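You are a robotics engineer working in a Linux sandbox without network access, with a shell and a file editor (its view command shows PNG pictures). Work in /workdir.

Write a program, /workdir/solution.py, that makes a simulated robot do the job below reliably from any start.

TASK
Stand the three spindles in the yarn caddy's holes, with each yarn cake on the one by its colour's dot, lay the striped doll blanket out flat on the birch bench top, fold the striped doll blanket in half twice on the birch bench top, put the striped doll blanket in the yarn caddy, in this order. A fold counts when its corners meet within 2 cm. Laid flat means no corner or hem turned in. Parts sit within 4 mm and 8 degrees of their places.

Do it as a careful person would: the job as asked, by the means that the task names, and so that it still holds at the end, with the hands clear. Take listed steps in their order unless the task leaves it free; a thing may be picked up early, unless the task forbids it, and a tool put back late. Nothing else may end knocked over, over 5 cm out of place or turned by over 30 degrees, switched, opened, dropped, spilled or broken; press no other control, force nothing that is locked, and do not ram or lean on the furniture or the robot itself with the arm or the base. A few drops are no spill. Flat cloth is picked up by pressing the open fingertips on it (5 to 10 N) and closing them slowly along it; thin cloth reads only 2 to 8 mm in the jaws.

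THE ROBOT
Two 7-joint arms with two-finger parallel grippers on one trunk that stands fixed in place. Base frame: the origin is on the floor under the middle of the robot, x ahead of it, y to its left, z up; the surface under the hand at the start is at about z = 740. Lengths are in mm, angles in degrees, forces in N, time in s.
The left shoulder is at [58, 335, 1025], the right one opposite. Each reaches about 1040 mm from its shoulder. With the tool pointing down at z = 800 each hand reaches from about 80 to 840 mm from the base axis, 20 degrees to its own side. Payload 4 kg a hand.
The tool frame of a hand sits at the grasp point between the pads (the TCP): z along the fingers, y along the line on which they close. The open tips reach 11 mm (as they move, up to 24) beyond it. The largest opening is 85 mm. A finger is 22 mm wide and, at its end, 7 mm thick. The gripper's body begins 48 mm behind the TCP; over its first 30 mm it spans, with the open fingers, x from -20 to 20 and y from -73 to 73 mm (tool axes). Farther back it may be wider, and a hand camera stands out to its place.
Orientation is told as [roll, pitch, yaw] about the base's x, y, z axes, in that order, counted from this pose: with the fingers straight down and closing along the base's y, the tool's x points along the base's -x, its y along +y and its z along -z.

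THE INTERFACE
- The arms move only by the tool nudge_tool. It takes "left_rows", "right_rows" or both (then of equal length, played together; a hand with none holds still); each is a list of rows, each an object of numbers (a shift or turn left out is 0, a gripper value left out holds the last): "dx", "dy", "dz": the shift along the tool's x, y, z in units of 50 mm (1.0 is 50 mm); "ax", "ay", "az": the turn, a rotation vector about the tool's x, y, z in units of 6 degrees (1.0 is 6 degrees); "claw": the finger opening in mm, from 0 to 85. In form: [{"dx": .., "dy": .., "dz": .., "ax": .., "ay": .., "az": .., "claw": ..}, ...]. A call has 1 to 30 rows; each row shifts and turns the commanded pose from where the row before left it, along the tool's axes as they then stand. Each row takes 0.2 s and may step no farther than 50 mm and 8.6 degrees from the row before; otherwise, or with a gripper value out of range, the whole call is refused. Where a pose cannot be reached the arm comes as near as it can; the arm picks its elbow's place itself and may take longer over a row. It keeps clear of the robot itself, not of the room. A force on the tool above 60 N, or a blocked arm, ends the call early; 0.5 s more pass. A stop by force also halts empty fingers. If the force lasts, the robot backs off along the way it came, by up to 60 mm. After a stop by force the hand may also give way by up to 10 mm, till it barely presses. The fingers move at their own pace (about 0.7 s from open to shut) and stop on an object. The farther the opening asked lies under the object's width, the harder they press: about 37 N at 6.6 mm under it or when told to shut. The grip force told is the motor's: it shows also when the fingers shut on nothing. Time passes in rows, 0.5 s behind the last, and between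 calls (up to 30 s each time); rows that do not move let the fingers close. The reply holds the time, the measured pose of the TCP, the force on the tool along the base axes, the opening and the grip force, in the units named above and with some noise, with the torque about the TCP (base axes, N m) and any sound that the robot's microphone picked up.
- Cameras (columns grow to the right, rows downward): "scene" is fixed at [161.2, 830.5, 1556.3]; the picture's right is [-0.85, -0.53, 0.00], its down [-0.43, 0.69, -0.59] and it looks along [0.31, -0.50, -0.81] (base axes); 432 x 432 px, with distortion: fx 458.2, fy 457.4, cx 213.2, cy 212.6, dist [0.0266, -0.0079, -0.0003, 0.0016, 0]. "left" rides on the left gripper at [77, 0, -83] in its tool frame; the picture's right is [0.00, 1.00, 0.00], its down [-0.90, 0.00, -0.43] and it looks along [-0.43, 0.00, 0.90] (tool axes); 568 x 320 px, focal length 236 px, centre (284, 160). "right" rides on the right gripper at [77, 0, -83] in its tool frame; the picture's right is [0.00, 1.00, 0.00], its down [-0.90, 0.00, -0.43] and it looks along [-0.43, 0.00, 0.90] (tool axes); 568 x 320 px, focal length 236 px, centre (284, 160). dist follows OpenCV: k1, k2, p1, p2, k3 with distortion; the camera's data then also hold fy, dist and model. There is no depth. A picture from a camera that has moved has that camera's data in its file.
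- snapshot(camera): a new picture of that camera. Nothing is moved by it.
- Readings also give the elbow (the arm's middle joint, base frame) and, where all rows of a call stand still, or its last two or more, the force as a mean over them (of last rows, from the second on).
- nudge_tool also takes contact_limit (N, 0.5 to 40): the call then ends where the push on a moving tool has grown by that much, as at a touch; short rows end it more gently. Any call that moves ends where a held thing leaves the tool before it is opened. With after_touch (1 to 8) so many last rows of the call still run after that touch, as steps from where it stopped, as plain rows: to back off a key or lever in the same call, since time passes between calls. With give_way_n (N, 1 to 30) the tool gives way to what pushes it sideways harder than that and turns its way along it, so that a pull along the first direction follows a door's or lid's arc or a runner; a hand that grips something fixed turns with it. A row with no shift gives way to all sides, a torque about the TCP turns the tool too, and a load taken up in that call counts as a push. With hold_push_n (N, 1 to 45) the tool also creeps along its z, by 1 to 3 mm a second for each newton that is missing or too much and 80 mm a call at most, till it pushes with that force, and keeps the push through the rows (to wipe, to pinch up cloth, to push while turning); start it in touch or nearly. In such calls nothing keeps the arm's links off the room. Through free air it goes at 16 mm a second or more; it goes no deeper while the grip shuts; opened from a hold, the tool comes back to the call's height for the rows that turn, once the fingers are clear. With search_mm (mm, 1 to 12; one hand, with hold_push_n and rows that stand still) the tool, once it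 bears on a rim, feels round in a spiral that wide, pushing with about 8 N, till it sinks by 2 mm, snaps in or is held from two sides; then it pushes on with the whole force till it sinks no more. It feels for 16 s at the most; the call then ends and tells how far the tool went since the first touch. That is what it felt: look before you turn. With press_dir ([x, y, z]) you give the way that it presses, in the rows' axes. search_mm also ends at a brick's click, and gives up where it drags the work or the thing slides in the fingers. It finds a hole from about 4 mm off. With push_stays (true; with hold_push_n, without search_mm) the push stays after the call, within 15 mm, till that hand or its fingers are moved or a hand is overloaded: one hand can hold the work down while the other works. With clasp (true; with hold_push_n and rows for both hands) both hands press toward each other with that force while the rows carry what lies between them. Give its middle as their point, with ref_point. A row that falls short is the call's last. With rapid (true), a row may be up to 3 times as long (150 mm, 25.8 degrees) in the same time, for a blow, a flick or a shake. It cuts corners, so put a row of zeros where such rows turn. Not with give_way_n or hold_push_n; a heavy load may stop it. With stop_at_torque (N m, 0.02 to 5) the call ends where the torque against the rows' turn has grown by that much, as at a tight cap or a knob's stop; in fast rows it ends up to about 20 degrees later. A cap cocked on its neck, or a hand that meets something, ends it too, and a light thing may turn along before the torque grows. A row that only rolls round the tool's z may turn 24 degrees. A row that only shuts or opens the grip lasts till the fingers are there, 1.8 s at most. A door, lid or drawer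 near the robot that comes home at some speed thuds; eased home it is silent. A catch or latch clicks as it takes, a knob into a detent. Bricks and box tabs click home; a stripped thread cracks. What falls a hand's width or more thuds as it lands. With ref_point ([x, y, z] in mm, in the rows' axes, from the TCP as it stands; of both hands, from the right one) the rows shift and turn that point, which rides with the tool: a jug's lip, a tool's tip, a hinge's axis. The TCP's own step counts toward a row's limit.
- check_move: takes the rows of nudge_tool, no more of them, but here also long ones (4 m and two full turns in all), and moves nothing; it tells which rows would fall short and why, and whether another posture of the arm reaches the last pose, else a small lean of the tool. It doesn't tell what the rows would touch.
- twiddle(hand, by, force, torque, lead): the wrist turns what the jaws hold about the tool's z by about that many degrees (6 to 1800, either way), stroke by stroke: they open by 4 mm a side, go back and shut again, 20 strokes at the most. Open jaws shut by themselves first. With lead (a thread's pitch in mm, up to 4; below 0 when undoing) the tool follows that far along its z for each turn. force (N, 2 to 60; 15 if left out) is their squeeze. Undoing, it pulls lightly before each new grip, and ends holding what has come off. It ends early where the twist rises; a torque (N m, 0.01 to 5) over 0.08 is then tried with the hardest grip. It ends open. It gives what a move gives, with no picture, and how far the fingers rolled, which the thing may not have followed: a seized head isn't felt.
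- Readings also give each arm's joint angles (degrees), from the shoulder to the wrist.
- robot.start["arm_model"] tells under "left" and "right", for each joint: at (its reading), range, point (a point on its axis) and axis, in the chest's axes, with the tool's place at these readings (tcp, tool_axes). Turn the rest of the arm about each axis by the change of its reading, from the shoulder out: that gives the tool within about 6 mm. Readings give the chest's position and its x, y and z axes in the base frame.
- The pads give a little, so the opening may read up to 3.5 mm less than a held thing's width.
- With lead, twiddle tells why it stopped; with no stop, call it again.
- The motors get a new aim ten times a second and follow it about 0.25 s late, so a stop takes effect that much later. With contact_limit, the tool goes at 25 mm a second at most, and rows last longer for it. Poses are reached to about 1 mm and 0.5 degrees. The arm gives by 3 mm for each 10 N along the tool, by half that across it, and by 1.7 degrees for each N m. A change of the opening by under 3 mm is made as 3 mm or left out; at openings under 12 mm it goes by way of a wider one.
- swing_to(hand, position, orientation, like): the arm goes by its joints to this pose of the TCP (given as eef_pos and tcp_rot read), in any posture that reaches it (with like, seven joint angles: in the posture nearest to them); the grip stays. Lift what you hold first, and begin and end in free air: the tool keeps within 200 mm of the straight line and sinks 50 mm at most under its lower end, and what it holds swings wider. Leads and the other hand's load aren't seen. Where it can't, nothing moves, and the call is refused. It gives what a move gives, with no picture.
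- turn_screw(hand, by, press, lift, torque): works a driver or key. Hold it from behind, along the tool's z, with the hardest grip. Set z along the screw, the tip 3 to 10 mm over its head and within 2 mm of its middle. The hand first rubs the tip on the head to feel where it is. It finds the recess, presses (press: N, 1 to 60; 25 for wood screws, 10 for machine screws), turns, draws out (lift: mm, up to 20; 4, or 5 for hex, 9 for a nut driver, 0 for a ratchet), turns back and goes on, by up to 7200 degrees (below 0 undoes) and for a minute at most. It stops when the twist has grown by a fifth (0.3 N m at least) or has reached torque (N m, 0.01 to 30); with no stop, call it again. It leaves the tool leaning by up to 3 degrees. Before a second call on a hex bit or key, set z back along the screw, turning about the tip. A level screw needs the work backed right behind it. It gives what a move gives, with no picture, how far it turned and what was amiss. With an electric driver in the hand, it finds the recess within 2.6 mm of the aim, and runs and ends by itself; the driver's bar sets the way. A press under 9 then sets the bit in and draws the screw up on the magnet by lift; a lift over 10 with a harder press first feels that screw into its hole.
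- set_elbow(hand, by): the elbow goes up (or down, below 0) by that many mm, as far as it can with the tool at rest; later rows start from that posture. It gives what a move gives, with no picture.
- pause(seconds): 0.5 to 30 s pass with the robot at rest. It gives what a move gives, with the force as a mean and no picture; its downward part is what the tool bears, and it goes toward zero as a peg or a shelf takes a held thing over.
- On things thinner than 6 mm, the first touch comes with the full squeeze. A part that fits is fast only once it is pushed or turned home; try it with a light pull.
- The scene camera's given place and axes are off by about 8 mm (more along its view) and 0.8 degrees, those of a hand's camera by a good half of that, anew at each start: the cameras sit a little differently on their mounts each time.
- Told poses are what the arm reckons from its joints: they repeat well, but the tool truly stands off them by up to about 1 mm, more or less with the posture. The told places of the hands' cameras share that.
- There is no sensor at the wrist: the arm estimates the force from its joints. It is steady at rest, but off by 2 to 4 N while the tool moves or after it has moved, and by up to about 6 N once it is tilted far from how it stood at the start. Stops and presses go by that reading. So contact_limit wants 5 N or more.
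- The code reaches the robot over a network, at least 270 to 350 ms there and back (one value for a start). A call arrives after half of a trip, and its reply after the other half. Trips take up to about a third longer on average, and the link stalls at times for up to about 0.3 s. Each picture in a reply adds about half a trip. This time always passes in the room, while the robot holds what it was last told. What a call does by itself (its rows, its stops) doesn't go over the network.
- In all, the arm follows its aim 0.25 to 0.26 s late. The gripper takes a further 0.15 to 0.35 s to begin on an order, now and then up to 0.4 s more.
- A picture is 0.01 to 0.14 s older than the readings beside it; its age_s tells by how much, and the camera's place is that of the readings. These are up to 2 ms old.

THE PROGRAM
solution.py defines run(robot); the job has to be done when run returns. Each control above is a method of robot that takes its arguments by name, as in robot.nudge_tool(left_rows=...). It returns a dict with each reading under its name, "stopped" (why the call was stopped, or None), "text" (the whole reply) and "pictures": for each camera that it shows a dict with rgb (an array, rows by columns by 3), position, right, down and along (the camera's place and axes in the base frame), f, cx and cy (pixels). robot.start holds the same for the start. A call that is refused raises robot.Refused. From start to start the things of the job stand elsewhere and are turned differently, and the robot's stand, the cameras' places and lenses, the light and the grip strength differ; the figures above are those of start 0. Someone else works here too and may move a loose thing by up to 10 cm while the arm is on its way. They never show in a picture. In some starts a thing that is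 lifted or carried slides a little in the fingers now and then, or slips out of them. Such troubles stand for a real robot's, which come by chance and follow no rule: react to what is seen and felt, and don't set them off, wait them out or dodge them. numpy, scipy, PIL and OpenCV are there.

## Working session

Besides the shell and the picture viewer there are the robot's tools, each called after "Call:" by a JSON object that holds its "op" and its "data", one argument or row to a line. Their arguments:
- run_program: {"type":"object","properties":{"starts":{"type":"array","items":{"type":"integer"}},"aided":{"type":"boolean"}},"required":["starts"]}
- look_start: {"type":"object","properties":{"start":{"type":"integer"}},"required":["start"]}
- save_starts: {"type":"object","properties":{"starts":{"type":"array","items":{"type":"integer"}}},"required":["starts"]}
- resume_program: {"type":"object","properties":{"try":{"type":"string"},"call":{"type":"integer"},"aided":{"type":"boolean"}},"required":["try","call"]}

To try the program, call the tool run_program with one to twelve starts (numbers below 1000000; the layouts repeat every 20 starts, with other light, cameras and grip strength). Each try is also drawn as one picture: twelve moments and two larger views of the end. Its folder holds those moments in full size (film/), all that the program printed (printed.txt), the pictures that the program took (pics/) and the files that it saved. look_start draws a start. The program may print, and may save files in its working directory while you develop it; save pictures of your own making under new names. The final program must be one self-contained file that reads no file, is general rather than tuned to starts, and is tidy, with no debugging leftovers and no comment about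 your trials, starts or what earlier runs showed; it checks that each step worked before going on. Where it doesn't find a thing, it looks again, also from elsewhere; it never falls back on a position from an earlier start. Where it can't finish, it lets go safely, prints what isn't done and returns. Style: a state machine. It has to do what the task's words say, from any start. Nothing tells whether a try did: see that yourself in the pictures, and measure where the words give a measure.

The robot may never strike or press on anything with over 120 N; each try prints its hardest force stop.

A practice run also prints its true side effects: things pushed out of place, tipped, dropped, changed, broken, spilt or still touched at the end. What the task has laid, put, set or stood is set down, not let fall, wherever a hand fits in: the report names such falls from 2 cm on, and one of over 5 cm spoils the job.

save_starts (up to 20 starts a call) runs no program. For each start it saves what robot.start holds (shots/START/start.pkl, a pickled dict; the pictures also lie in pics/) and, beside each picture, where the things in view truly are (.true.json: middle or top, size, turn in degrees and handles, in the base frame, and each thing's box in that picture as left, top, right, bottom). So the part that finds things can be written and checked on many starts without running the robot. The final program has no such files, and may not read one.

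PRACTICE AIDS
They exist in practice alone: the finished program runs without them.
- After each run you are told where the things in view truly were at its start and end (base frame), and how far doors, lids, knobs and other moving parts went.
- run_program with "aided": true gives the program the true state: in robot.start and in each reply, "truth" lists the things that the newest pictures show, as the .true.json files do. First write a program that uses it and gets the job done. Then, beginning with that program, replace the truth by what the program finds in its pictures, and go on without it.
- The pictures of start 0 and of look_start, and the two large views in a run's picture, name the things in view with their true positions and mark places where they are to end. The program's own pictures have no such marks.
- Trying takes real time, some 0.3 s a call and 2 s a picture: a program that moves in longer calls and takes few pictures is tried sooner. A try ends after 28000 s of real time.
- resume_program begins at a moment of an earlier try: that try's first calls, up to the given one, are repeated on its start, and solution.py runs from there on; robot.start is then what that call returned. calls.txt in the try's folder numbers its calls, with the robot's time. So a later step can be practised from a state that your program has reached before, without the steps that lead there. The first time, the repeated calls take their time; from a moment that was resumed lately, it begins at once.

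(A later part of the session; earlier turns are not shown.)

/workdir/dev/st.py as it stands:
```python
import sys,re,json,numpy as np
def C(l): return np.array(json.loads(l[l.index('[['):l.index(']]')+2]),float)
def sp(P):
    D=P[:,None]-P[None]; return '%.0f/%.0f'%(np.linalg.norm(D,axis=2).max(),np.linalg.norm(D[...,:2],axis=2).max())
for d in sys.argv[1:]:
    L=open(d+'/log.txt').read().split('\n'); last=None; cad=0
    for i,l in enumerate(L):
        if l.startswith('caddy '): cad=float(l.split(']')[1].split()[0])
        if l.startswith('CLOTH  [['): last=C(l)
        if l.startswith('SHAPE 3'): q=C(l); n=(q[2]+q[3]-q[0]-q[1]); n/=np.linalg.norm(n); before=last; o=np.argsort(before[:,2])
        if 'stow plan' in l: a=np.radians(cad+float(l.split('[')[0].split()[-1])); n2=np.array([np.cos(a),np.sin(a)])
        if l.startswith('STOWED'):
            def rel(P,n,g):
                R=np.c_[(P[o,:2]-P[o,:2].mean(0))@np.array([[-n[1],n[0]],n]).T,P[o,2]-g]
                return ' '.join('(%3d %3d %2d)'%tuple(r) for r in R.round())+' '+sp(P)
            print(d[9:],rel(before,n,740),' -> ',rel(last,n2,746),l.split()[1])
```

Call:
{"op": "run_program", "data": {
  "starts": [309,310,312,314,315,316,318,319,302,308,300,305],
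  "aided": true
}}

```text
start 309: the program ran to its end; ended at 488 s after 200 calls; force stops 0; side effects: none; picture: runs/052_start309/film.png
truly, at the start (base frame, mm): caddy spindle middle [398.0, 497.0, 752.0], turned -175.0 degrees; yarn cake middle [346.0, 399.0, 766.0], turned 5.0 degrees; caddy spindle middle [339.0, 492.0, 752.0], turned -175.0 degrees; yarn cake middle [267.0, 393.0, 766.0], turned 5.0 degrees; caddy spindle middle [279.0, 487.0, 752.0], turned -175.0 degrees; yarn cake middle [426.0, 406.0, 766.0], turned 5.0 degrees; striped doll blanket middle [397.0, -29.0, 765.0], its own corners [[412.0, -48.0, 743.0], [412.0, 60.0, 743.0], [352.0, 36.0, 758.0], [327.0, -156.0, 743.0]], 26% lying open; birch bench top top [585.0, 255.0, 740.0], turned -90.0 degrees; yarn caddy top [342.0, 448.0, 746.0], turned -175.0 degrees; yarn caddy middle [346.0, 404.0, 756.0], turned -175.0 degrees
truly, at the end (base frame, mm): caddy spindle middle [436.0, 293.0, 793.0], turned 0.0 degrees; yarn cake middle [435.0, 292.0, 790.0], turned -10.0 degrees; caddy spindle middle [357.0, 286.0, 793.0], turned 18.0 degrees; yarn cake middle [357.0, 286.0, 790.0], turned -21.0 degrees; caddy spindle middle [277.0, 279.0, 793.0], turned 22.0 degrees; yarn cake middle [277.0, 279.0, 790.0], turned -21.0 degrees; striped doll blanket middle [348.0, 455.0, 761.0], its own corners [[416.0, 507.0, 749.0], [424.0, 512.0, 772.0], [420.0, 526.0, 760.0], [420.0, 525.0, 755.0]], 25% lying open; birch bench top top [585.0, 255.0, 740.0], turned -90.0 degrees; yarn caddy top [343.0, 448.0, 746.0], turned -175.0 degrees; yarn caddy middle [346.0, 404.0, 756.0], turned -175.0 degrees; orange jumper middle [613.0, -337.0, 769.0], its own corners (two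 of the hem, then the upper outer ends) [[719.0, -344.0, 744.0], [515.0, -407.0, 743.0], [559.0, -348.0, 743.0], [610.0, -286.0, 743.0]], the middle of its top edge [644.0, -391.0, 741.0], 17% lying open
The job is done.

start 310: the program ran to its end; ended at 430 s after 187 calls; force stops 0; side effects: none; picture: runs/052_start310/film.png
truly, at the start (base frame, mm): caddy spindle middle [451.0, 552.0, 752.0], turned -132.0 degrees; yarn cake middle [481.0, 445.0, 766.0], turned 48.0 degrees; caddy spindle middle [411.0, 507.0, 752.0], turned -132.0 degrees; yarn cake middle [427.0, 385.0, 766.0], turned 48.0 degrees; caddy spindle middle [371.0, 462.0, 752.0], turned -132.0 degrees; yarn cake middle [534.0, 504.0, 766.0], turned 48.0 degrees; striped doll blanket middle [447.0, 20.0, 765.0], its own corners [[462.0, 1.0, 743.0], [462.0, 110.0, 743.0], [402.0, 86.0, 758.0], [377.0, -106.0, 743.0]], 26% lying open; birch bench top top [635.0, 305.0, 740.0], turned -90.0 degrees; yarn caddy top [444.0, 477.0, 746.0], turned -132.0 degrees; yarn caddy middle [477.0, 448.0, 756.0], turned -132.0 degrees
truly, at the end (base frame, mm): caddy spindle middle [618.0, 429.0, 793.0], turned -9.0 degrees; yarn cake middle [618.0, 429.0, 790.0], turned 48.0 degrees; caddy spindle middle [565.0, 369.0, 793.0], turned -10.0 degrees; yarn cake middle [566.0, 369.0, 790.0], turned 48.0 degrees; caddy spindle middle [512.0, 310.0, 793.0], turned -10.0 degrees; yarn cake middle [513.0, 310.0, 790.0], turned 18.0 degrees; striped doll blanket middle [442.0, 489.0, 762.0], its own corners [[453.0, 561.0, 749.0], [464.0, 577.0, 762.0], [445.0, 589.0, 752.0], [452.0, 584.0, 748.0]], 25% lying open; birch bench top top [635.0, 305.0, 740.0], turned -90.0 degrees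; yarn caddy top [444.0, 477.0, 746.0], turned -132.0 degrees; yarn caddy middle [477.0, 448.0, 756.0], turned -132.0 degrees
The job is done.

start 312: the program ran to its end; ended at 469 s after 187 calls; force stops 0; side effects: none; picture: runs/052_start312/film.png
truly, at the start (base frame, mm): caddy spindle middle [380.0, 419.0, 752.0], turned 31.0 degrees; yarn cake middle [382.0, 530.0, 766.0], turned -149.0 degrees; caddy spindle middle [431.0, 450.0, 752.0], turned 31.0 degrees; yarn cake middle [451.0, 572.0, 766.0], turned -149.0 degrees; caddy spindle middle [482.0, 482.0, 752.0], turned 31.0 degrees; yarn cake middle [314.0, 489.0, 766.0], turned -149.0 degrees; striped doll blanket middle [397.0, 170.0, 765.0], its own corners [[412.0, 151.0, 743.0], [412.0, 260.0, 743.0], [352.0, 236.0, 758.0], [327.0, 44.0, 743.0]], 26% lying open; birch bench top top [585.0, 455.0, 740.0], turned -90.0 degrees; yarn caddy top [408.0, 488.0, 746.0], turned 31.0 degrees; yarn caddy middle [385.0, 526.0, 756.0], turned 31.0 degrees; orange jumper middle [613.0, -137.0, 769.0], its own corners (two of the hem, then the upper outer ends) [[719.0, -144.0, 744.0], [515.0, -208.0, 743.0], [559.0, -148.0, 743.0], [610.0, -86.0, 743.0]], the middle of its top edge [644.0, -192.0, 741.0], 17% lying open
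truly, at the end (base frame, mm): caddy spindle middle [392.0, 669.0, 793.0], turned 45.0 degrees; yarn cake middle [255.0, 585.0, 790.0], turned -134.0 degrees; caddy spindle middle [323.0, 627.0, 793.0], turned -142.0 degrees; yarn cake middle [461.0, 584.0, 766.0], turned -132.0 degrees; caddy spindle middle [255.0, 585.0, 793.0], turned -154.0 degrees; yarn cake middle [392.0, 669.0, 790.0], turned -149.0 degrees; striped doll blanket middle [408.0, 501.0, 763.0], its own corners [[437.0, 570.0, 779.0], [437.0, 572.0, 807.0], [424.0, 586.0, 796.0], [425.0, 590.0, 789.0]], 24% lying open; birch bench top top [585.0, 455.0, 740.0], turned -90.0 degrees; yarn caddy top [408.0, 488.0, 746.0], turned 31.0 degrees; yarn caddy middle [385.0, 526.0, 756.0], turned 31.0 degrees
The job is done.

start 314: the program ran to its end; ended at 480 s after 210 calls; force stops 0; side effects: none; picture: runs/052_start314/film.png
truly, at the start (base frame, mm): caddy spindle middle [377.0, 405.0, 752.0], turned -15.0 degrees; yarn cake middle [459.0, 479.0, 766.0], turned 165.0 degrees; caddy spindle middle [435.0, 389.0, 752.0], turned -15.0 degrees; yarn cake middle [536.0, 458.0, 766.0], turned 165.0 degrees; caddy spindle middle [492.0, 373.0, 752.0], turned -15.0 degrees; yarn cake middle [382.0, 500.0, 766.0], turned 165.0 degrees; striped doll blanket middle [397.0, 121.0, 765.0], its own corners [[412.0, 102.0, 743.0], [412.0, 210.0, 743.0], [352.0, 186.0, 758.0], [327.0, -6.0, 743.0]], 26% lying open; birch bench top top [585.0, 405.0, 740.0], turned -90.0 degrees; yarn caddy top [446.0, 432.0, 746.0], turned -15.0 degrees; yarn caddy middle [458.0, 474.0, 756.0], turned -15.0 degrees; orange jumper middle [613.0, -187.0, 769.0], its own corners (two of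 the hem, then the upper outer ends) [[719.0, -194.0, 744.0], [515.0, -257.0, 743.0], [559.0, -198.0, 743.0], [610.0, -136.0, 743.0]], the middle of its top edge [644.0, -241.0, 741.0], 17% lying open
truly, at the end (base frame, mm): caddy spindle middle [410.0, 610.0, 793.0], turned -153.0 degrees; yarn cake middle [412.0, 610.0, 790.0], turned 180.0 degrees; caddy spindle middle [487.0, 590.0, 793.0], turned -134.0 degrees; yarn cake middle [486.0, 591.0, 790.0], turned -174.0 degrees; caddy spindle middle [565.0, 568.0, 793.0], turned -145.0 degrees; yarn cake middle [565.0, 567.0, 790.0], turned 165.0 degrees; striped doll blanket middle [452.0, 437.0, 762.0], its own corners [[531.0, 456.0, 749.0], [548.0, 459.0, 767.0], [544.0, 476.0, 755.0], [543.0, 469.0, 753.0]], 26% lying open; birch bench top top [585.0, 405.0, 740.0], turned -90.0 degrees; yarn caddy top [445.0, 433.0, 746.0], turned -15.0 degrees; yarn caddy middle [456.0, 476.0, 756.0], turned -15.0 degrees; orange jumper middle [613.0, -187.0, 769.0], its own corners (two of the hem, then the upper outer ends) [[719.0, -194.0, 744.0], [515.0, -257.0, 743.0], [559.0, -198.0, 743.0], [610.0, -136.0, 743.0]], the middle of its top edge [644.0, -241.0, 741.0], 17% lying open
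Setback: a part does not go home
The job is done.

start 315: the program ran to its end; ended at 471 s after 202 calls; force stops 0; side effects: none; picture: runs/052_start315/film.png
truly, at the start (base frame, mm): caddy spindle middle [578.0, 523.0, 752.0], turned 165.0 degrees; yarn cake middle [497.0, 447.0, 766.0], turned -15.0 degrees; caddy spindle middle [520.0, 538.0, 752.0], turned 165.0 degrees; yarn cake middle [419.0, 467.0, 766.0], turned -14.0 degrees; caddy spindle middle [462.0, 553.0, 752.0], turned 165.0 degrees; yarn cake middle [574.0, 427.0, 766.0], turned -14.0 degrees; striped doll blanket middle [397.0, 20.0, 765.0], its own corners [[412.0, 1.0, 743.0], [412.0, 110.0, 743.0], [352.0, 86.0, 758.0], [327.0, -106.0, 743.0]], 26% lying open; birch bench top top [585.0, 305.0, 740.0], turned -90.0 degrees; yarn caddy top [509.0, 495.0, 746.0], turned 166.0 degrees; yarn caddy middle [498.0, 452.0, 756.0], turned 166.0 degrees
truly, at the end (base frame, mm): caddy spindle middle [546.0, 318.0, 793.0], turned -10.0 degrees; yarn cake middle [546.0, 318.0, 790.0], turned -30.0 degrees; caddy spindle middle [391.0, 358.0, 793.0], turned 22.0 degrees; yarn cake middle [470.0, 338.0, 790.0], turned -30.0 degrees; caddy spindle middle [469.0, 338.0, 793.0], turned 0.0 degrees; yarn cake middle [392.0, 358.0, 790.0], turned -15.0 degrees; striped doll blanket middle [517.0, 497.0, 761.0], its own corners [[595.0, 528.0, 749.0], [605.0, 528.0, 763.0], [607.0, 544.0, 751.0], [606.0, 537.0, 749.0]], 25% lying open; birch bench top top [585.0, 305.0, 740.0], turned -90.0 degrees; yarn caddy top [509.0, 495.0, 746.0], turned 166.0 degrees; yarn caddy middle [498.0, 452.0, 756.0], turned 166.0 degrees; orange jumper middle [613.0, -287.0, 769.0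], its own corners (two of the hem, then the upper outer ends) [[719.0, -294.0, 744.0], [515.0, -358.0, 743.0], [559.0, -298.0, 743.0], [610.0, -236.0, 743.0]], the middle of its top edge [644.0, -342.0, 741.0], 17% lying open
The job is done.

start 316: the program ran to its end; ended at 493 s after 205 calls; force stops 0; side effects: none; picture: runs/052_start316/film.png
truly, at the start (base frame, mm): caddy spindle middle [521.0, 395.0, 752.0], turned 57.0 degrees; yarn cake middle [475.0, 496.0, 766.0], turned -123.0 degrees; caddy spindle middle [553.0, 445.0, 752.0], turned 57.0 degrees; yarn cake middle [518.0, 563.0, 766.0], turned -123.0 degrees; caddy spindle middle [586.0, 496.0, 752.0], turned 57.0 degrees; yarn cake middle [431.0, 429.0, 766.0], turned -123.0 degrees; striped doll blanket middle [397.0, 121.0, 765.0], its own corners [[412.0, 102.0, 743.0], [412.0, 210.0, 743.0], [352.0, 186.0, 758.0], [327.0, -6.0, 743.0]], 26% lying open; birch bench top top [585.0, 405.0, 740.0], turned -90.0 degrees; yarn caddy top [516.0, 469.0, 746.0], turned 57.0 degrees; yarn caddy middle [479.0, 493.0, 756.0], turned 57.0 degrees; orange jumper middle [613.0, -187.0, 769.0], its own corners (two of the hem, then the upper outer ends) [[719.0, -194.0, 744.0], [515.0, -257.0, 743.0], [559.0, -198.0, 743.0], [610.0, -136.0, 743.0]], the middle of its top edge [644.0, -241.0, 741.0], 17% lying open
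truly, at the end (base frame, mm): caddy spindle middle [423.0, 624.0, 793.0], turned -141.0 degrees; yarn cake middle [336.0, 491.0, 790.0], turned -107.0 degrees; caddy spindle middle [380.0, 558.0, 793.0], turned -150.0 degrees; yarn cake middle [380.0, 559.0, 790.0], turned -108.0 degrees; caddy spindle middle [336.0, 490.0, 793.0], turned -159.0 degrees; yarn cake middle [423.0, 625.0, 790.0], turned -92.0 degrees; striped doll blanket middle [516.0, 462.0, 761.0], its own corners [[531.0, 377.0, 749.0], [523.0, 365.0, 768.0], [535.0, 367.0, 755.0], [541.0, 368.0, 750.0]], 25% lying open; birch bench top top [585.0, 405.0, 740.0], turned -90.0 degrees; yarn caddy top [516.0, 469.0, 746.0], turned 57.0 degrees; yarn caddy middle [479.0, 493.0, 756.0], turned 57.0 degrees; orange jumper middle [613.0, -187.0, 769.0], its own corners (two of the hem, then the upper outer ends) [[719.0, -194.0, 744.0], [515.0, -257.0, 743.0], [559.0, -198.0, 743.0], [610.0, -136.0, 743.0]], the middle of its top edge [644.0, -241.0, 741.0], 17% lying open
The job is done.

start 318: the program ran to its end; ended at 469 s after 208 calls; force stops 0; side effects: none; picture: runs/052_start318/film.png
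truly, at the start (base frame, mm): caddy spindle middle [351.0, 485.0, 752.0], turned -90.0 degrees; yarn cake middle [445.0, 425.0, 766.0], turned 90.0 degrees; caddy spindle middle [351.0, 425.0, 752.0], turned -90.0 degrees; yarn cake middle [445.0, 345.0, 766.0], turned 90.0 degrees; caddy spindle middle [351.0, 365.0, 752.0], turned -90.0 degrees; yarn cake middle [445.0, 505.0, 766.0], turned 90.0 degrees; striped doll blanket middle [447.0, 21.0, 765.0], its own corners [[462.0, 2.0, 743.0], [462.0, 110.0, 743.0], [402.0, 86.0, 758.0], [377.0, -106.0, 743.0]], 26% lying open; birch bench top top [635.0, 305.0, 740.0], turned -90.0 degrees; yarn caddy top [396.0, 425.0, 746.0], turned -90.0 degrees; yarn caddy middle [440.0, 425.0, 756.0], turned -90.0 degrees
truly, at the end (base frame, mm): caddy spindle middle [558.0, 425.0, 793.0], turned -160.0 degrees; yarn cake middle [558.0, 506.0, 790.0], turned 90.0 degrees; caddy spindle middle [558.0, 506.0, 793.0], turned -150.0 degrees; yarn cake middle [557.0, 424.0, 790.0], turned 105.0 degrees; caddy spindle middle [558.0, 345.0, 793.0], turned -10.0 degrees; yarn cake middle [558.0, 344.0, 790.0], turned 61.0 degrees; striped doll blanket middle [395.0, 418.0, 761.0], its own corners [[447.0, 350.0, 749.0], [455.0, 344.0, 768.0], [467.0, 351.0, 749.0], [455.0, 345.0, 750.0]], 25% lying open; birch bench top top [635.0, 305.0, 740.0], turned -90.0 degrees; yarn caddy top [396.0, 425.0, 746.0], turned -90.0 degrees; yarn caddy middle [440.0, 425.0, 756.0], turned -90.0 degrees
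The job is done.

start 319: the program ran to its end; ended at 455 s after 198 calls; force stops 0; side effects: none; picture: runs/052_start319/film.png
truly, at the start (base frame, mm): caddy spindle middle [351.0, 535.0, 752.0], turned -90.0 degrees; yarn cake middle [445.0, 475.0, 766.0], turned 90.0 degrees; caddy spindle middle [351.0, 475.0, 752.0], turned -90.0 degrees; yarn cake middle [445.0, 395.0, 766.0], turned 90.0 degrees; caddy spindle middle [351.0, 415.0, 752.0], turned -90.0 degrees; yarn cake middle [445.0, 555.0, 766.0], turned 90.0 degrees; striped doll blanket middle [447.0, 70.0, 765.0], its own corners [[462.0, 51.0, 743.0], [462.0, 160.0, 743.0], [402.0, 136.0, 758.0], [377.0, -56.0, 743.0]], 26% lying open; birch bench top top [635.0, 355.0, 740.0], turned -90.0 degrees; yarn caddy top [396.0, 475.0, 746.0], turned -90.0 degrees; yarn caddy middle [440.0, 475.0, 756.0], turned -90.0 degrees
truly, at the end (base frame, mm): caddy spindle middle [558.0, 556.0, 793.0], turned -140.0 degrees; yarn cake middle [558.0, 556.0, 790.0], turned 90.0 degrees; caddy spindle middle [558.0, 475.0, 793.0], turned 0.0 degrees; yarn cake middle [558.0, 474.0, 790.0], turned 90.0 degrees; caddy spindle middle [557.0, 395.0, 793.0], turned -1.0 degrees; yarn cake middle [558.0, 395.0, 790.0], turned 59.0 degrees; striped doll blanket middle [399.0, 470.0, 761.0], its own corners [[453.0, 405.0, 749.0], [451.0, 393.0, 766.0], [467.0, 393.0, 753.0], [463.0, 391.0, 749.0]], 25% lying open; birch bench top top [635.0, 355.0, 740.0], turned -90.0 degrees; yarn caddy top [396.0, 475.0, 746.0], turned -90.0 degrees; yarn caddy middle [440.0, 475.0, 756.0], turned -90.0 degrees
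The job is done.

start 302: the program ran to its end; ended at 473 s after 202 calls; force stops 0; side effects: none; picture: runs/052_start302/film.png
truly, at the start (base frame, mm): caddy spindle middle [598.0, 674.0, 752.0], turned 156.0 degrees; yarn cake middle [505.0, 614.0, 766.0], turned -24.0 degrees; caddy spindle middle [543.0, 699.0, 752.0], turned 156.0 degrees; yarn cake middle [432.0, 647.0, 766.0], turned -24.0 degrees; caddy spindle middle [489.0, 724.0, 752.0], turned 156.0 degrees; yarn cake middle [578.0, 581.0, 766.0], turned -24.0 degrees; striped doll blanket middle [447.0, 171.0, 765.0], its own corners [[462.0, 152.0, 743.0], [462.0, 260.0, 743.0], [402.0, 236.0, 758.0], [377.0, 44.0, 743.0]], 26% lying open; birch bench top top [635.0, 455.0, 740.0], turned -90.0 degrees; yarn caddy top [525.0, 658.0, 746.0], turned 156.0 degrees; yarn caddy middle [507.0, 618.0, 756.0], turned 156.0 degrees
truly, at the end (base frame, mm): caddy spindle middle [457.0, 511.0, 793.0], turned 20.0 degrees; yarn cake middle [530.0, 477.0, 790.0], turned -39.0 degrees; caddy spindle middle [531.0, 477.0, 793.0], turned 10.0 degrees; yarn cake middle [458.0, 511.0, 790.0], turned -39.0 degrees; caddy spindle middle [385.0, 544.0, 793.0], turned -155.0 degrees; yarn cake middle [384.0, 545.0, 790.0], turned -10.0 degrees; striped doll blanket middle [537.0, 659.0, 761.0], its own corners [[626.0, 679.0, 749.0], [629.0, 676.0, 766.0], [634.0, 684.0, 756.0], [633.0, 685.0, 751.0]], 25% lying open; birch bench top top [635.0, 455.0, 740.0], turned -90.0 degrees; yarn caddy top [525.0, 658.0, 746.0], turned 156.0 degrees; yarn caddy middle [507.0, 618.0, 756.0], turned 156.0 degrees
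The job is done.

start 308: the program ran to its end; ended at 440 s after 195 calls; force stops 0; side effects: none; picture: runs/052_start308/film.png
truly, at the start (base frame, mm): caddy spindle middle [578.0, 372.0, 752.0], turned 93.0 degrees; yarn cake middle [482.0, 428.0, 766.0], turned -87.0 degrees; caddy spindle middle [575.0, 432.0, 752.0], turned 93.0 degrees; yarn cake middle [478.0, 508.0, 766.0], turned -87.0 degrees; caddy spindle middle [572.0, 492.0, 752.0], turned 93.0 degrees; yarn cake middle [485.0, 348.0, 766.0], turned -87.0 degrees; striped doll blanket middle [397.0, 21.0, 765.0], its own corners [[412.0, 2.0, 743.0], [412.0, 110.0, 743.0], [352.0, 86.0, 758.0], [327.0, -106.0, 743.0]], 26% lying open; birch bench top top [585.0, 305.0, 740.0], turned -90.0 degrees; yarn caddy top [531.0, 430.0, 746.0], turned 93.0 degrees; yarn caddy middle [487.0, 428.0, 756.0], turned 93.0 degrees
truly, at the end (base frame, mm): caddy spindle middle [366.0, 503.0, 793.0], turned -160.0 degrees; yarn cake middle [372.0, 343.0, 790.0], turned -102.0 degrees; caddy spindle middle [369.0, 423.0, 793.0], turned 179.0 degrees; yarn cake middle [369.0, 423.0, 790.0], turned -87.0 degrees; caddy spindle middle [372.0, 343.0, 793.0], turned 19.0 degrees; yarn cake middle [366.0, 503.0, 790.0], turned -64.0 degrees; striped doll blanket middle [530.0, 422.0, 761.0], its own corners [[588.0, 352.0, 749.0], [594.0, 349.0, 769.0], [605.0, 351.0, 757.0], [602.0, 353.0, 752.0]], 26% lying open; birch bench top top [585.0, 305.0, 740.0], turned -90.0 degrees; yarn caddy top [531.0, 430.0, 746.0], turned 93.0 degrees; yarn caddy middle [487.0, 428.0, 756.0], turned 93.0 degrees; orange jumper middle [613.0, -287.0, 769.0], its own corners (two of the hem, then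 the upper outer ends) [[719.0, -294.0, 744.0], [515.0, -357.0, 743.0], [559.0, -298.0, 743.0], [610.0, -236.0, 743.0]], the middle of its top edge [644.0, -341.0, 741.0], 17% lying open
The job is done.

start 300: the program ran to its end; ended at 427 s after 187 calls; force stops 0; side effects: none; picture: runs/052_start300/film.png
truly, at the start (base frame, mm): caddy spindle middle [491.0, 493.0, 752.0], turned 91.0 degrees; yarn cake middle [397.0, 552.0, 766.0], turned -89.0 degrees; caddy spindle middle [490.0, 553.0, 752.0], turned 91.0 degrees; yarn cake middle [396.0, 632.0, 766.0], turned -89.0 degrees; caddy spindle middle [490.0, 613.0, 752.0], turned 91.0 degrees; yarn cake middle [398.0, 472.0, 766.0], turned -89.0 degrees; striped doll blanket middle [447.0, 170.0, 765.0], its own corners [[462.0, 151.0, 743.0], [462.0, 260.0, 743.0], [402.0, 236.0, 758.0], [377.0, 44.0, 743.0]], 26% lying open; birch bench top top [635.0, 455.0, 740.0], turned -90.0 degrees; yarn caddy top [446.0, 553.0, 746.0], turned 91.0 degrees; yarn caddy middle [402.0, 552.0, 756.0], turned 91.0 degrees; orange jumper middle [663.0, -137.0, 769.0], its own corners (two of the hem, then the upper outer ends) [[769.0, -144.0, 744.0], [565.0, -208.0, 743.0], [609.0, -148.0, 743.0], [660.0, -86.0, 743.0]], the middle of its top edge [694.0, -192.0, 741.0], 17% lying open
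truly, at the end (base frame, mm): caddy spindle middle [283.0, 630.0, 793.0], turned -129.0 degrees; yarn cake middle [286.0, 471.0, 790.0], turned -89.0 degrees; caddy spindle middle [284.0, 551.0, 793.0], turned -149.0 degrees; yarn cake middle [284.0, 551.0, 790.0], turned -89.0 degrees; caddy spindle middle [286.0, 470.0, 793.0], turned 36.0 degrees; yarn cake middle [283.0, 631.0, 790.0], turned -59.0 degrees; striped doll blanket middle [453.0, 546.0, 761.0], its own corners [[505.0, 467.0, 749.0], [507.0, 470.0, 764.0], [517.0, 467.0, 752.0], [503.0, 464.0, 753.0]], 25% lying open; birch bench top top [635.0, 455.0, 740.0], turned -90.0 degrees; yarn caddy top [446.0, 553.0, 746.0], turned 91.0 degrees; yarn caddy middle [402.0, 552.0, 756.0], turned 91.0 degrees
The job is done.

start 305: the program ran to its end; ended at 444 s after 189 calls; force stops 0; side effects: none; picture: runs/052_start305/film.png
truly, at the start (base frame, mm): caddy spindle middle [504.0, 314.0, 752.0], turned 67.0 degrees; yarn cake middle [441.0, 406.0, 766.0], turned -113.0 degrees; caddy spindle middle [527.0, 369.0, 752.0], turned 67.0 degrees; yarn cake middle [473.0, 480.0, 766.0], turned -113.0 degrees; caddy spindle middle [551.0, 425.0, 752.0], turned 67.0 degrees; yarn cake middle [410.0, 333.0, 766.0], turned -113.0 degrees; striped doll blanket middle [397.0, 21.0, 765.0], its own corners [[412.0, 2.0, 743.0], [412.0, 110.0, 743.0], [352.0, 86.0, 758.0], [327.0, -106.0, 743.0]], 26% lying open; birch bench top top [585.0, 305.0, 740.0], turned -90.0 degrees; yarn caddy top [486.0, 387.0, 746.0], turned 67.0 degrees; yarn caddy middle [446.0, 404.0, 756.0], turned 67.0 degrees
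truly, at the end (base frame, mm): caddy spindle middle [336.0, 450.0, 793.0], turned -178.0 degrees; yarn cake middle [306.0, 377.0, 790.0], turned -113.0 degrees; caddy spindle middle [367.0, 524.0, 793.0], turned -147.0 degrees; yarn cake middle [337.0, 451.0, 790.0], turned -113.0 degrees; caddy spindle middle [306.0, 376.0, 793.0], turned 17.0 degrees; yarn cake middle [367.0, 525.0, 790.0], turned -82.0 degrees; striped doll blanket middle [486.0, 380.0, 761.0], its own corners [[507.0, 294.0, 749.0], [507.0, 289.0, 764.0], [518.0, 282.0, 752.0], [510.0, 282.0, 750.0]], 25% lying open; birch bench top top [585.0, 305.0, 740.0], turned -90.0 degrees; yarn caddy top [486.0, 387.0, 746.0], turned 67.0 degrees; yarn caddy middle [445.0, 404.0, 756.0], turned 67.0 degrees; orange jumper middle [613.0, -287.0, 769.0], its own corners (two of the hem, then the upper outer ends) [[719.0, -294.0, 744.0], [515.0, -357.0, 743.0], [559.0, -298.0, 743.0], [610.0, -236.0, 743.0]], the middle of its top edge [644.0, -341.0, 741.0], 17% lying open
The job is done.
```

```bash
cd /workdir; for d in runs/052*; do python3 dev/st.py $d | uniq | cut -c6-; done; cat src/d_caddy.py
```

```text
300 (  1   0  3) (  4  -2  8) ( -8  -1 10) (  3   4 19) 17/12  ->  (  3   0  3) (  5  -3  7) ( -9   0  6) (  1   3 18) 16/14 True
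302 (  2   2  3) ( -4   3  8) ( -5  -3 12) (  6  -2 18) 16/12  ->  (  4   3  3) ( -5  -1  5) ( -4  -2 10) (  5  -1 20) 18/10 True
305 (  7  -5  3) ( -1  -3  7) ( -9   1 11) (  2   7 18) 20/17  ->  (  6   5  3) ( -1  -5  4) ( -9  -2  6) (  4   1 18) 18/16 True
308 (  3   0  3) ( -3   1  8) ( -6   0 13) (  5  -1 19) 16/11  ->  (  9   1  3) ( -5   2  6) ( -8  -1 11) (  3  -2 23) 21/17 True
309 (  0  -5  3) ( -3   0 10) ( -5   4 14) (  7   0 18) 17/13  ->  ( 10   5  3) ( -7  -1  9) ( -8  -1 14) (  6  -4 26) 25/19 True
310 (  3  -1  3) ( -1  -2  8) ( -8   2 13) (  6   1 20) 17/14  ->  ( 11  13  3) ( -5  -4  2) (-14  -3  6) (  8  -6 16) 29/29 True
312 (  3  -4  3) ( -3  -1  8) ( -3   3 14) (  3   2 19) 17/9  ->  ( 11   0 33) (-12  -1 43) ( -9   2 50) ( 10  -1 61) 28/23 True
314 (  5  -1  3) (  1   1  7) (-10   3 10) (  3  -3 18) 17/16  ->  ( 11   8  3) ( -4   0  7) (-11   1  9) (  4  -8 21) 25/24 True
315 (  3  -2  3) ( -2  -1  8) ( -5   0 13) (  5   4 19) 17/12  ->  (  8   6  3) ( -3  -2  3) (-10  -1  5) (  6  -3 17) 20/20 True
316 (  2  -1  3) ( -4   1  8) ( -3   1 13) (  5  -1 18) 15/9  ->  (  5   6  3) ( -8   4  4) ( -3  -1  9) (  6  -9 22) 26/18 True
318 (  4  -2  3) (  2  -2  8) (-10   4 11) (  5   0 19) 18/16  ->  (  9   3  3) (  1  -2  4) (-11   3  3) (  1  -4 22) 24/20 True
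319 ( -1   7  3) ( -2  -4  7) ( -6  -3 12) (  9  -1 19) 21/15  ->  (  6   9  3) ( -5  -4  3) ( -9  -2  7) (  7  -3 20) 21/18 True
# ---------------------------------------------------------------- setting up the caddy

HAND = 'left'
CADDY_SEARCH = ((450, 500), (450, 250), (600, 700), (300, 700), (650, 400), (450, 0))
PART_SEARCH = ((0, -150), (0, 40), (170, -120), (-170, -120), (0, -330))
SPINDLE_TILT, SPINDLE_OPENING = 10.0, 34.0
CAKE_OPENING = 74.0
LEAST_BENCH_END = 800.0


class Load:
    """A part in the hand: where it was taken, how wide the fingers stood round it, and a point of it in the tool's frame."""

    def __init__(self, caddy, grasp, opening, point):
        self.caddy, self.grasp, self.opening, self.point = caddy, grasp, opening, point

    def way_back(self, caddy):
        """The pose that it was taken in, moved along with the caddy if it came from there."""
        if self.caddy.beyond(self.grasp) > 0:
            return self.grasp
        place = at(caddy.point(*self.caddy.own(self.grasp)), self.grasp[2])
        return pose(place, self.grasp[3] + caddy.angle - self.caddy.angle, *self.grasp[4:])


class CaddyWork:
    """The states that stand the spindles in their holes and put the cakes on them."""

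    def __init__(self, body, eyes):
        self.body, self.eyes = body, eyes
        self.caddy = None
        self.bench_end = LEAST_BENCH_END
        self.spindle_in = [False] * 3
        self.cake_on = [False] * 3
        self.spindles, self.cakes = [], {}
        self.load = None
        self.setbacks = 0

    def undone(self):
        return [step for step, done in (('stand the spindles in the holes', self.spindle_in),
                                        ('put each cake on its spindle', self.cake_on)) if not all(done)]

    def start(self):
        self.body.park('right')
        return self.inspect if self.caddy and self.setbacks % 3 < 2 else self.find

    def let_go(self):
        """Set a part that is still held back down where it came from."""
        body, load = self.body, self.load
        self.setbacks += 1
        body.rise(HAND, max(20, 915 - body.aim[HAND][2]))
        if load and body.opening(HAND) > 5:
            grasp = load.way_back(self.caddy)
            body.travel(HAND, shifted(grasp, 45 * UP), 915)
            body.move({HAND: [grasp]}, pace=5, contact_limit=8)
            body.grip(load.opening, HAND)
            body.rise(HAND, 80)
        self.load = None
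        return self.start

    # ---- looking

    def find(self):
        """Find the bench's end, the caddy and, on its marks, how the camera sits."""
        order = self.caddy.colours if self.caddy else None
        for middle in CADDY_SEARCH:
            view = self.eyes.look_at(HAND, at(middle, BLOCK_TOP), 430, -20)
            self.bench_end = self.body.chain[HAND].wall = max(self.bench_end, bench_end(view))
            caddy = find_caddy(view, middle, 380, order)
            if caddy:
                break
        else:
            raise Setback('the caddy does not show')
        sightings, aside = [], 20 * (self.setbacks % 2)
        for twist, distance in ((135, 200), (70, 250), (-70, 200), (-135, 250)):
            view = self.eyes.look_at(HAND, at(caddy.point(0, -18), BLOCK_TOP), distance + aside, twist + aside)
            seen = find_caddy(view, caddy.origin, 160, order)
            marks = read_marks(view, seen) if seen else []
            if len(marks) >= (3 if order else 5):
                caddy = seen
                sightings.append((view, marks, seen.colours))
        if len(sightings) < 3 or any(colours != caddy.colours for *_, colours in sightings):
            raise Setback("the caddy's marks do not show well")
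        sightings = [sighting[:2] for sighting in sightings]
        self.eyes.align([view for view, _ in sightings])
        caddy, mount, miss = fit_caddy(caddy, sightings, np.zeros(6))
        log('caddy', caddy.origin, round(caddy.angle, 1), 'mount', mount, 'miss %.2f' % miss, 'offset', self.eyes.offset)  #DBG
        log('wall', self.bench_end)  #DBG
        if miss > 0.6:
            raise Setback('the views of the caddy disagree')
        self.caddy, self.eyes.mount[HAND] = caddy, mount
        return self.inspect

    def track(self, view):
        """Follow the caddy, should it have been moved.  Returns whether its marks show."""
        for afresh in (False, True):
            guess = find_caddy(view, self.caddy.origin, 240, self.caddy.colours) if afresh else self.caddy
            marks = read_marks(view, guess) if guess else []
            if len(marks) < 3:
                continue
            caddy, _, miss = fit_caddy(guess, [(view, marks)])
            moved = max(norm(caddy.hole(index) - self.caddy.hole(index)) for index in range(3))
            log('   track', afresh, len(marks), 'moved %.1f miss %.2f' % (moved, miss))  #DBG
            if miss < 1.5:
                self.caddy = caddy if moved > 3 else self.caddy
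                return True
        log('   track FAILED')  #DBG
        return False

    def stands_still(self, goal):
        """Look, on the loaded hand's way to a pose, whether the caddy stands where it did."""
        before, twist = self.caddy, wrap(self.body.chain[HAND].twist(goal))
        for distance, turn in ((310, 0), (400, 60), (400, 120)):
            view = self.eyes.look_at(HAND, at(before.point(0, -25), BLOCK_TOP), distance,
                                     twist - math.copysign(turn, twist), loaded=True)
            if self.track(view):
                return self.caddy is before
        raise Setback('the caddy does not show')

    def locate(self):
        """A view of the whole caddy, wherever it now stands."""
        for _ in range(3):
            before = self.caddy
            view = self.eyes.look_at(HAND, at(before.point(0, -125), TRAY_FLOOR), 390)
            if not self.track(view):
                self.find()
            elif norm(self.caddy.origin - before.origin) < 40:
                return view
        raise Setback('the caddy does not show')

    def inspect(self):
        """See what is in place, find the loose parts and choose what comes next."""
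        view = self.locate()
        for index, colour in enumerate(self.caddy.colours):
            hole = self.caddy.hole(index)
            self.cake_on[index] = self.spindle_in[index] and cake_sits(view, hole, colour)
            bare = spot_middle(Plan(view, hole, BLOCK_TOP, 19, 0.5), 'hole', 3) is not None
            log('   hole', index, 'memory', self.spindle_in[index], 'bare', bare, 'stands', spindle_stands(view, hole), 'cake', self.cake_on[index])  #DBG
            self.spindle_in[index] = (self.cake_on[index] or spindle_stands(view, hole)
                                      or self.spindle_in[index] and not bare)
        if all(self.cake_on):
            self.spindles, self.cakes = [], {}
            return None
        for count, own in enumerate(PART_SEARCH):
            middle = self.caddy.point(*own)
            if count:
                view = self.eyes.look_at(HAND, at(middle, TRAY_FLOOR), 360, (-90, 90)[(count + self.setbacks) % 2])
            self.find_parts(view, middle)
            if self.cakes if all(self.spindle_in) else self.spindles:
                return self.pick_cake if all(self.spindle_in) else self.pick_spindle
        raise Setback('a spindle or cake does not show')

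    def find_parts(self, view, middle):
        floor_at = self.caddy.floor_at
        self.spindles = [] if all(self.spindle_in) else lying_spindles(view, middle, 260, floor_at)
        tops = {colour: upright_cake(view, colour, middle, 260, floor_at)
                for colour, done in zip(self.caddy.colours, self.cake_on) if not done}
        self.cakes = {colour: top for colour, top in tops.items() if top is not None}
        log('parts', len(self.spindles), list(self.cakes))  #DBG

    def obstacles(self, without=None):
        """Points on the caddy and on the things in and around it, but for the thing at one place."""
        things = [(top, column(top, CAKE_RADIUS, top[2] - CAKE_HEIGHT, top[2])) for top in self.cakes.values()]
        things += [(middle, rod(middle, angle)) for middle, angle in self.spindles]
        for index in range(3):
            hole = self.caddy.hole(index)
            if self.spindle_in[index]:
                things.append((hole, column(hole, SPINDLE_RADIUS, BLOCK_TOP, SPINDLE_TOP)))
            if self.cake_on[index]:
                things.append((hole, column(hole, CAKE_RADIUS, BLOCK_TOP, BLOCK_TOP + CAKE_HEIGHT)))
        kept = [points for place, points in things if without is None or norm(place[:2] - without[:2]) > 6]
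        return np.vstack([self.caddy.solid(), *kept])

    def seat(self, goal):
        """Lower what is held until it bears; where that is on a rim, feel round for the way in."""
        body = self.body
        bears = body.move({HAND: [shifted(goal, -10 * UP)]}, pace=2.5, contact_limit=8)
        if bears and body.measured(HAND)[2] > goal[2] + 2:
            body.feel_in(HAND, -UP)
        log('   seat', bears and bears[:60], (body.measured(HAND) - goal)[:3])  #DBG
        if not -6 < body.measured(HAND)[2] - goal[2] < 8:
            raise Setback('a part does not go home')

    # ---- spindles

    @staticmethod
    def spindle_grasp(middle, angle, roll):
        """The pose that takes a lying spindle near its head, and the place of its tenon's end in the tool's frame."""
        axis = at(toward(angle), 0)
        lowest = np.array([11.0, 0.0, tip_reach(2 * SPINDLE_RADIUS)])
        over_lowest = (SPINDLE_RADIUS - 0.6 - abs(roll) / 5) * UP @ axes_of(pose(middle, 0, -SPINDLE_TILT))
        tool = holding(lowest + over_lowest, middle - 34 * axis, angle + 180, -SPINDLE_TILT, roll)
        return tool, (middle + SPINDLE_LENGTH / 2 * axis - tool[:3]) @ axes_of(tool)

    def choose_spindle(self):
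        """The lying spindle, and the hand's roll about it, that leave the arm and the hand the most room."""
        choices = []
        for (middle, angle), roll in itertools.product(self.spindles, (0, 6, -6, 12, -12)):
            grasp, _ = self.spindle_grasp(middle, angle, roll)
            room = hand_clearance(grasp, SPINDLE_OPENING, self.obstacles(middle))
            ease = self.body.chain[HAND].ease(grasp)
            if room > 1 and ease > 1:
                choices.append((min(room, 8) + min(ease, 8) + ease / 8 - abs(roll) / 2, middle, angle, roll))
        if not choices:
            raise Setback('no spindle can be taken')
        return max(choices, key=lambda choice: choice[0])[1:]

    def choose_hole(self, end):
        """The next hole, in the order that leaves the most room for all of them, and the heading to come with."""
        chain, points = self.body.chain[HAND], self.obstacles()
        empty = [index for index in range(3) if not self.spindle_in[index]]
        shafts = {index: column(self.caddy.hole(index), SPINDLE_RADIUS, BLOCK_TOP, SPINDLE_TOP) for index in empty}
        ways = []
        for index, heading in itertools.product(empty, range(0, 360, 10)):
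            seat = holding(end, at(self.caddy.hole(index), BLOCK_TOP - TENON_LENGTH), heading, 90 - SPINDLE_TILT)
            room = hand_clearance(seat, SPINDLE_OPENING, points)
            ease = min(chain.ease(seat), chain.ease(at_height(seat, 915))) if room > 3 else 0
            if ease > 3:
                beside = {other: hand_clearance(seat, SPINDLE_OPENING, shafts[other]) for other in empty}
                ways.append((index, heading, min(ease, 22) - abs(wrap(chain.twist(seat))) / 60, room, beside))

        def best(index, earlier):
            rooms = [min([room, *(beside[other] for other in earlier)]) for *_, room, beside in ways]
            return max([(way[2] + min(room, 12), way[1]) for way, room in zip(ways, rooms)
                        if way[0] == index and room > 3], default=(-99, None))

        def worth(order):
            scores = [best(index, order[:count])[0] for count, index in enumerate(order)]
            return min(scores) + sum(scores) / 10

        order = max(itertools.permutations(empty), key=worth)
        log('   holes', order, [best(index, order[:count]) for count, index in enumerate(order)])  #DBG
        heading = best(order[0], ())[1]
        if heading is None:
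            raise Setback('no hole can be reached with a spindle')
        return order[0], heading

    def pick_spindle(self):
        body = self.body
        middle, angle, roll = self.choose_spindle()
        grasp, _ = self.spindle_grasp(middle, angle, roll)
        body.travel(HAND, shifted(grasp, at(35 * toward(angle), 80)), opening=85)
        fit = fit_spindle(self.eyes.look(HAND), middle, angle)
        if fit is None or abs(wrap(fit[1] - angle)) > 10:
            raise Setback('the spindle is not where it was seen')
        grasp, end = self.spindle_grasp(*fit, roll)
        self.spindles = [spindle for spindle in self.spindles if spindle[0] is not middle]
        self.take(Load(self.caddy, grasp, SPINDLE_OPENING, end), 0, 2 * SPINDLE_RADIUS)
        return self.stand_spindle

    def take(self, load, squeeze, width):
        """Go down round a part, shut the fingers to an opening, lift it, and see that something that wide is held."""
        body = self.body
        body.go(HAND, np.r_[shifted(load.grasp, 42 * UP), load.opening])
        body.go(HAND, shifted(load.grasp, 5 * UP), contact_limit=12)
        body.settle(HAND, load.grasp)
        body.grip(squeeze, HAND)
        self.load = load
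        body.go(HAND, shifted(load.grasp, 50 * UP))
        if abs(body.opening(HAND) - width + 0.5) > 3:
            raise Setback('the fingers do not hold the part')

    def stand_spindle(self):
        body, end = self.body, self.load.point
        index, heading = self.choose_hole(end)

        def over_hole(height):
            return holding(end, at(self.caddy.hole(index), BLOCK_TOP + height), heading, 90 - SPINDLE_TILT)

        if not self.stands_still(over_hole(0)):
            return self.stand_spindle
        body.travel(HAND, over_hole(78), 915)
        body.go(HAND, over_hole(14))
        body.settle(HAND, over_hole(10))
        self.eyes.look(HAND)  #DBG
        self.seat(over_hole(-TENON_LENGTH))
        body.grip(SPINDLE_OPENING, HAND)
        self.load = None
        body.go(HAND, over_hole(30))
        self.spindle_in[index] = True
        return self.inspect

    # ---- cakes

    def ways_to_hold(self, top, tilt):
        """Headings at which the hand fits round a cake with its top at a place: their worth, twist and heading."""
        chain, points = self.body.chain[HAND], self.obstacles(top)
        for heading in range(0, 360, 15):
            tool = pose(top - 5 * UP, heading, tilt)
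            room = hand_clearance(tool, CAKE_OPENING, points)
            ease = min(chain.ease(tool), chain.ease(at_height(tool, 910))) if room > 2 else 0
            if ease > 3:
                yield min(ease, 16) + 2 * min(room, 8), wrap(chain.twist(tool)), heading

    def choose_cake(self):
        """The next cake's hole, and the tilt and heading to take it with that leave the most room at both ends."""
        twist = self.body.chain[HAND].twist(self.body.aim[HAND])
        for index, colour in enumerate(self.caddy.colours):
            plans, goal = [], at(self.caddy.hole(index), BLOCK_TOP + CAKE_HEIGHT)
            for tilt in (0, -12, 12, -24) if colour in self.cakes else ():
                for take, put in itertools.product(self.ways_to_hold(self.cakes[colour], tilt), self.ways_to_hold(goal, tilt)):
                    turns = abs(take[1] - twist) / 40 + abs(put[1] - take[1]) / 15
                    plans.append((take[0] + put[0] - turns - abs(tilt) / 2, tilt, take[2]))
                if plans and max(plans)[0] > 54:
                    break
            if plans:
                log('   cake plan', index, max(plans))  #DBG
                return index, *max(plans)[1:]
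        raise Setback('no cake can be taken')

    def pick_cake(self):
        index, tilt, heading = self.choose_cake()
        colour = self.caddy.colours[index]
        top = self.cakes.pop(colour)
        self.body.travel(HAND, pose(top + at(-35 * toward(heading), 75), heading, tilt), opening=85)
        top = cake_core(self.eyes.look(HAND), colour, top, 8)
        if top is None:
            raise Setback('the cake is not where it was seen')
        grasp = pose(top - 5 * UP, heading, tilt)
        self.take(Load(self.caddy, grasp, CAKE_OPENING, 5 * UP @ axes_of(grasp)), 40, 2 * CAKE_RADIUS)
        return functools.partial(self.thread_cake, index)

    def thread_cake(self, index):
        body, load = self.body, self.load
        tilt, twist = load.grasp[4], wrap(body.chain[HAND].twist(load.grasp))
        ways = list(self.ways_to_hold(at(self.caddy.hole(index), BLOCK_TOP + CAKE_HEIGHT), tilt))
        if not ways:
            raise Setback('the spindle cannot be reached with a cake')
        heading = max(ways, key=lambda way: way[0] - abs(way[1] - twist) / 15)[2]

        def over_hole(bottom):
            return holding(load.point, at(self.caddy.hole(index), bottom + CAKE_HEIGHT), heading, tilt)

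        if not self.stands_still(over_hole(BLOCK_TOP)):
            return functools.partial(self.thread_cake, index)
        body.travel(HAND, over_hole(SPINDLE_TOP + 14))
        body.settle(HAND, over_hole(SPINDLE_TOP + 10))
        self.eyes.look(HAND)  #DBG
        self.seat(over_hole(BLOCK_TOP))
        body.grip(CAKE_OPENING, HAND)
        self.load = None
        body.go(HAND, over_hole(SPINDLE_TOP))
        return self.inspect
```

```bash
cd /workdir && sed '/STATE survey/,$d' runs/052_start312/log.txt | grep -v 'nudge\|snap' | cut -c1-170 | tail -32; tail -12 runs/052_start312/log.txt | grep -v 'nudge\|snap' | cut -c1-170
```

```text
STATE inspect
   track False 3 moved 1.9 miss 0.24
   sits? pink 826 0.9322033898305084
   stands? [ 0.4  0.1  0.3  0.1  0.1 -0.2  1.   1.4  1.1  1.3  1.3  1.   0.8]
   hole 0 memory True bare False stands False cake True
   sits? cream 840 0.8285714285714286
   stands? [1.3 1.3 1.3 1.3 1.3 1.3 1.3 1.3 1.3 1.3 1.3 1.3 1.4]
   hole 1 memory True bare False stands True cake True
   sits? blue 840 0.0
   stands? [1.4 1.3 1.3 1.4 1.3 1.3 1.3 1.3 1.4 1.4 1.4 1.4 1.4]
   hole 2 memory True bare False stands True cake False
   stands? [1.4 1.3 1.3 1.4 1.3 1.3 1.3 1.3 1.4 1.4 1.4 1.4 1.4]
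   cake? blue [313.6 487.3] 1.0
parts 0 ['blue']
STATE pick_cake
   cake plan 2 (np.float64(58.15630186912376), 0, 195)
   cake? blue [314.8 488.2] 1.0
STATE thread_cake
   track False 3 moved 1.0 miss 0.16
   seat stopped in row 3 (left hand): the force on the tool changed  [-0.   0.1  0.6]
STATE inspect
   track False 3 moved 1.9 miss 0.29
   sits? pink 840 0.9154761904761904
   stands? [0.2 0.  0.2 0.3 0.4 0.1 0.7 1.4 1.4 1.4 1.2 0.9 0.7]
   hole 0 memory True bare False stands True cake True
   sits? cream 840 0.8380952380952381
   stands? [1.3 1.3 1.3 1.3 1.3 1.3 1.3 1.3 1.4 1.4 1.4 1.4 1.4]
   hole 1 memory True bare False stands True cake True
   sits? blue 840 0.9273809523809524
   stands? [ 0.4  0.6  0.4  0.3  0.2 -0.3  1.2  1.5  1.2  1.2  1.2  0.7  0.8]
   hole 2 memory True bare False stands True cake True
STATE start
   track False 3 moved 0.9 miss 0.06
   sits? pink 840 0.9988095238095238
   stands? [-0.1 -0.1  0.4  0.9  1.1  1.2  1.1  1.1  1.2  1.2  1.1  1.   0.8]
   hole 0 memory True bare False stands True cake True
   sits? cream 840 0.8761904761904762
   stands? [1.2 1.2 1.2 1.2 1.3 1.3 1.3 1.4 1.4 1.4 1.4 1.3 1.2]
   hole 1 memory True bare False stands True cake True
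   sits? blue 555 0.9855855855855856
   stands? [ 0.3  0.2 -0.  -0.4  0.2  1.1  1.3  1.2  1.2  1.   0.8  0.4  0.5]
   hole 2 memory True bare False stands True cake True
```

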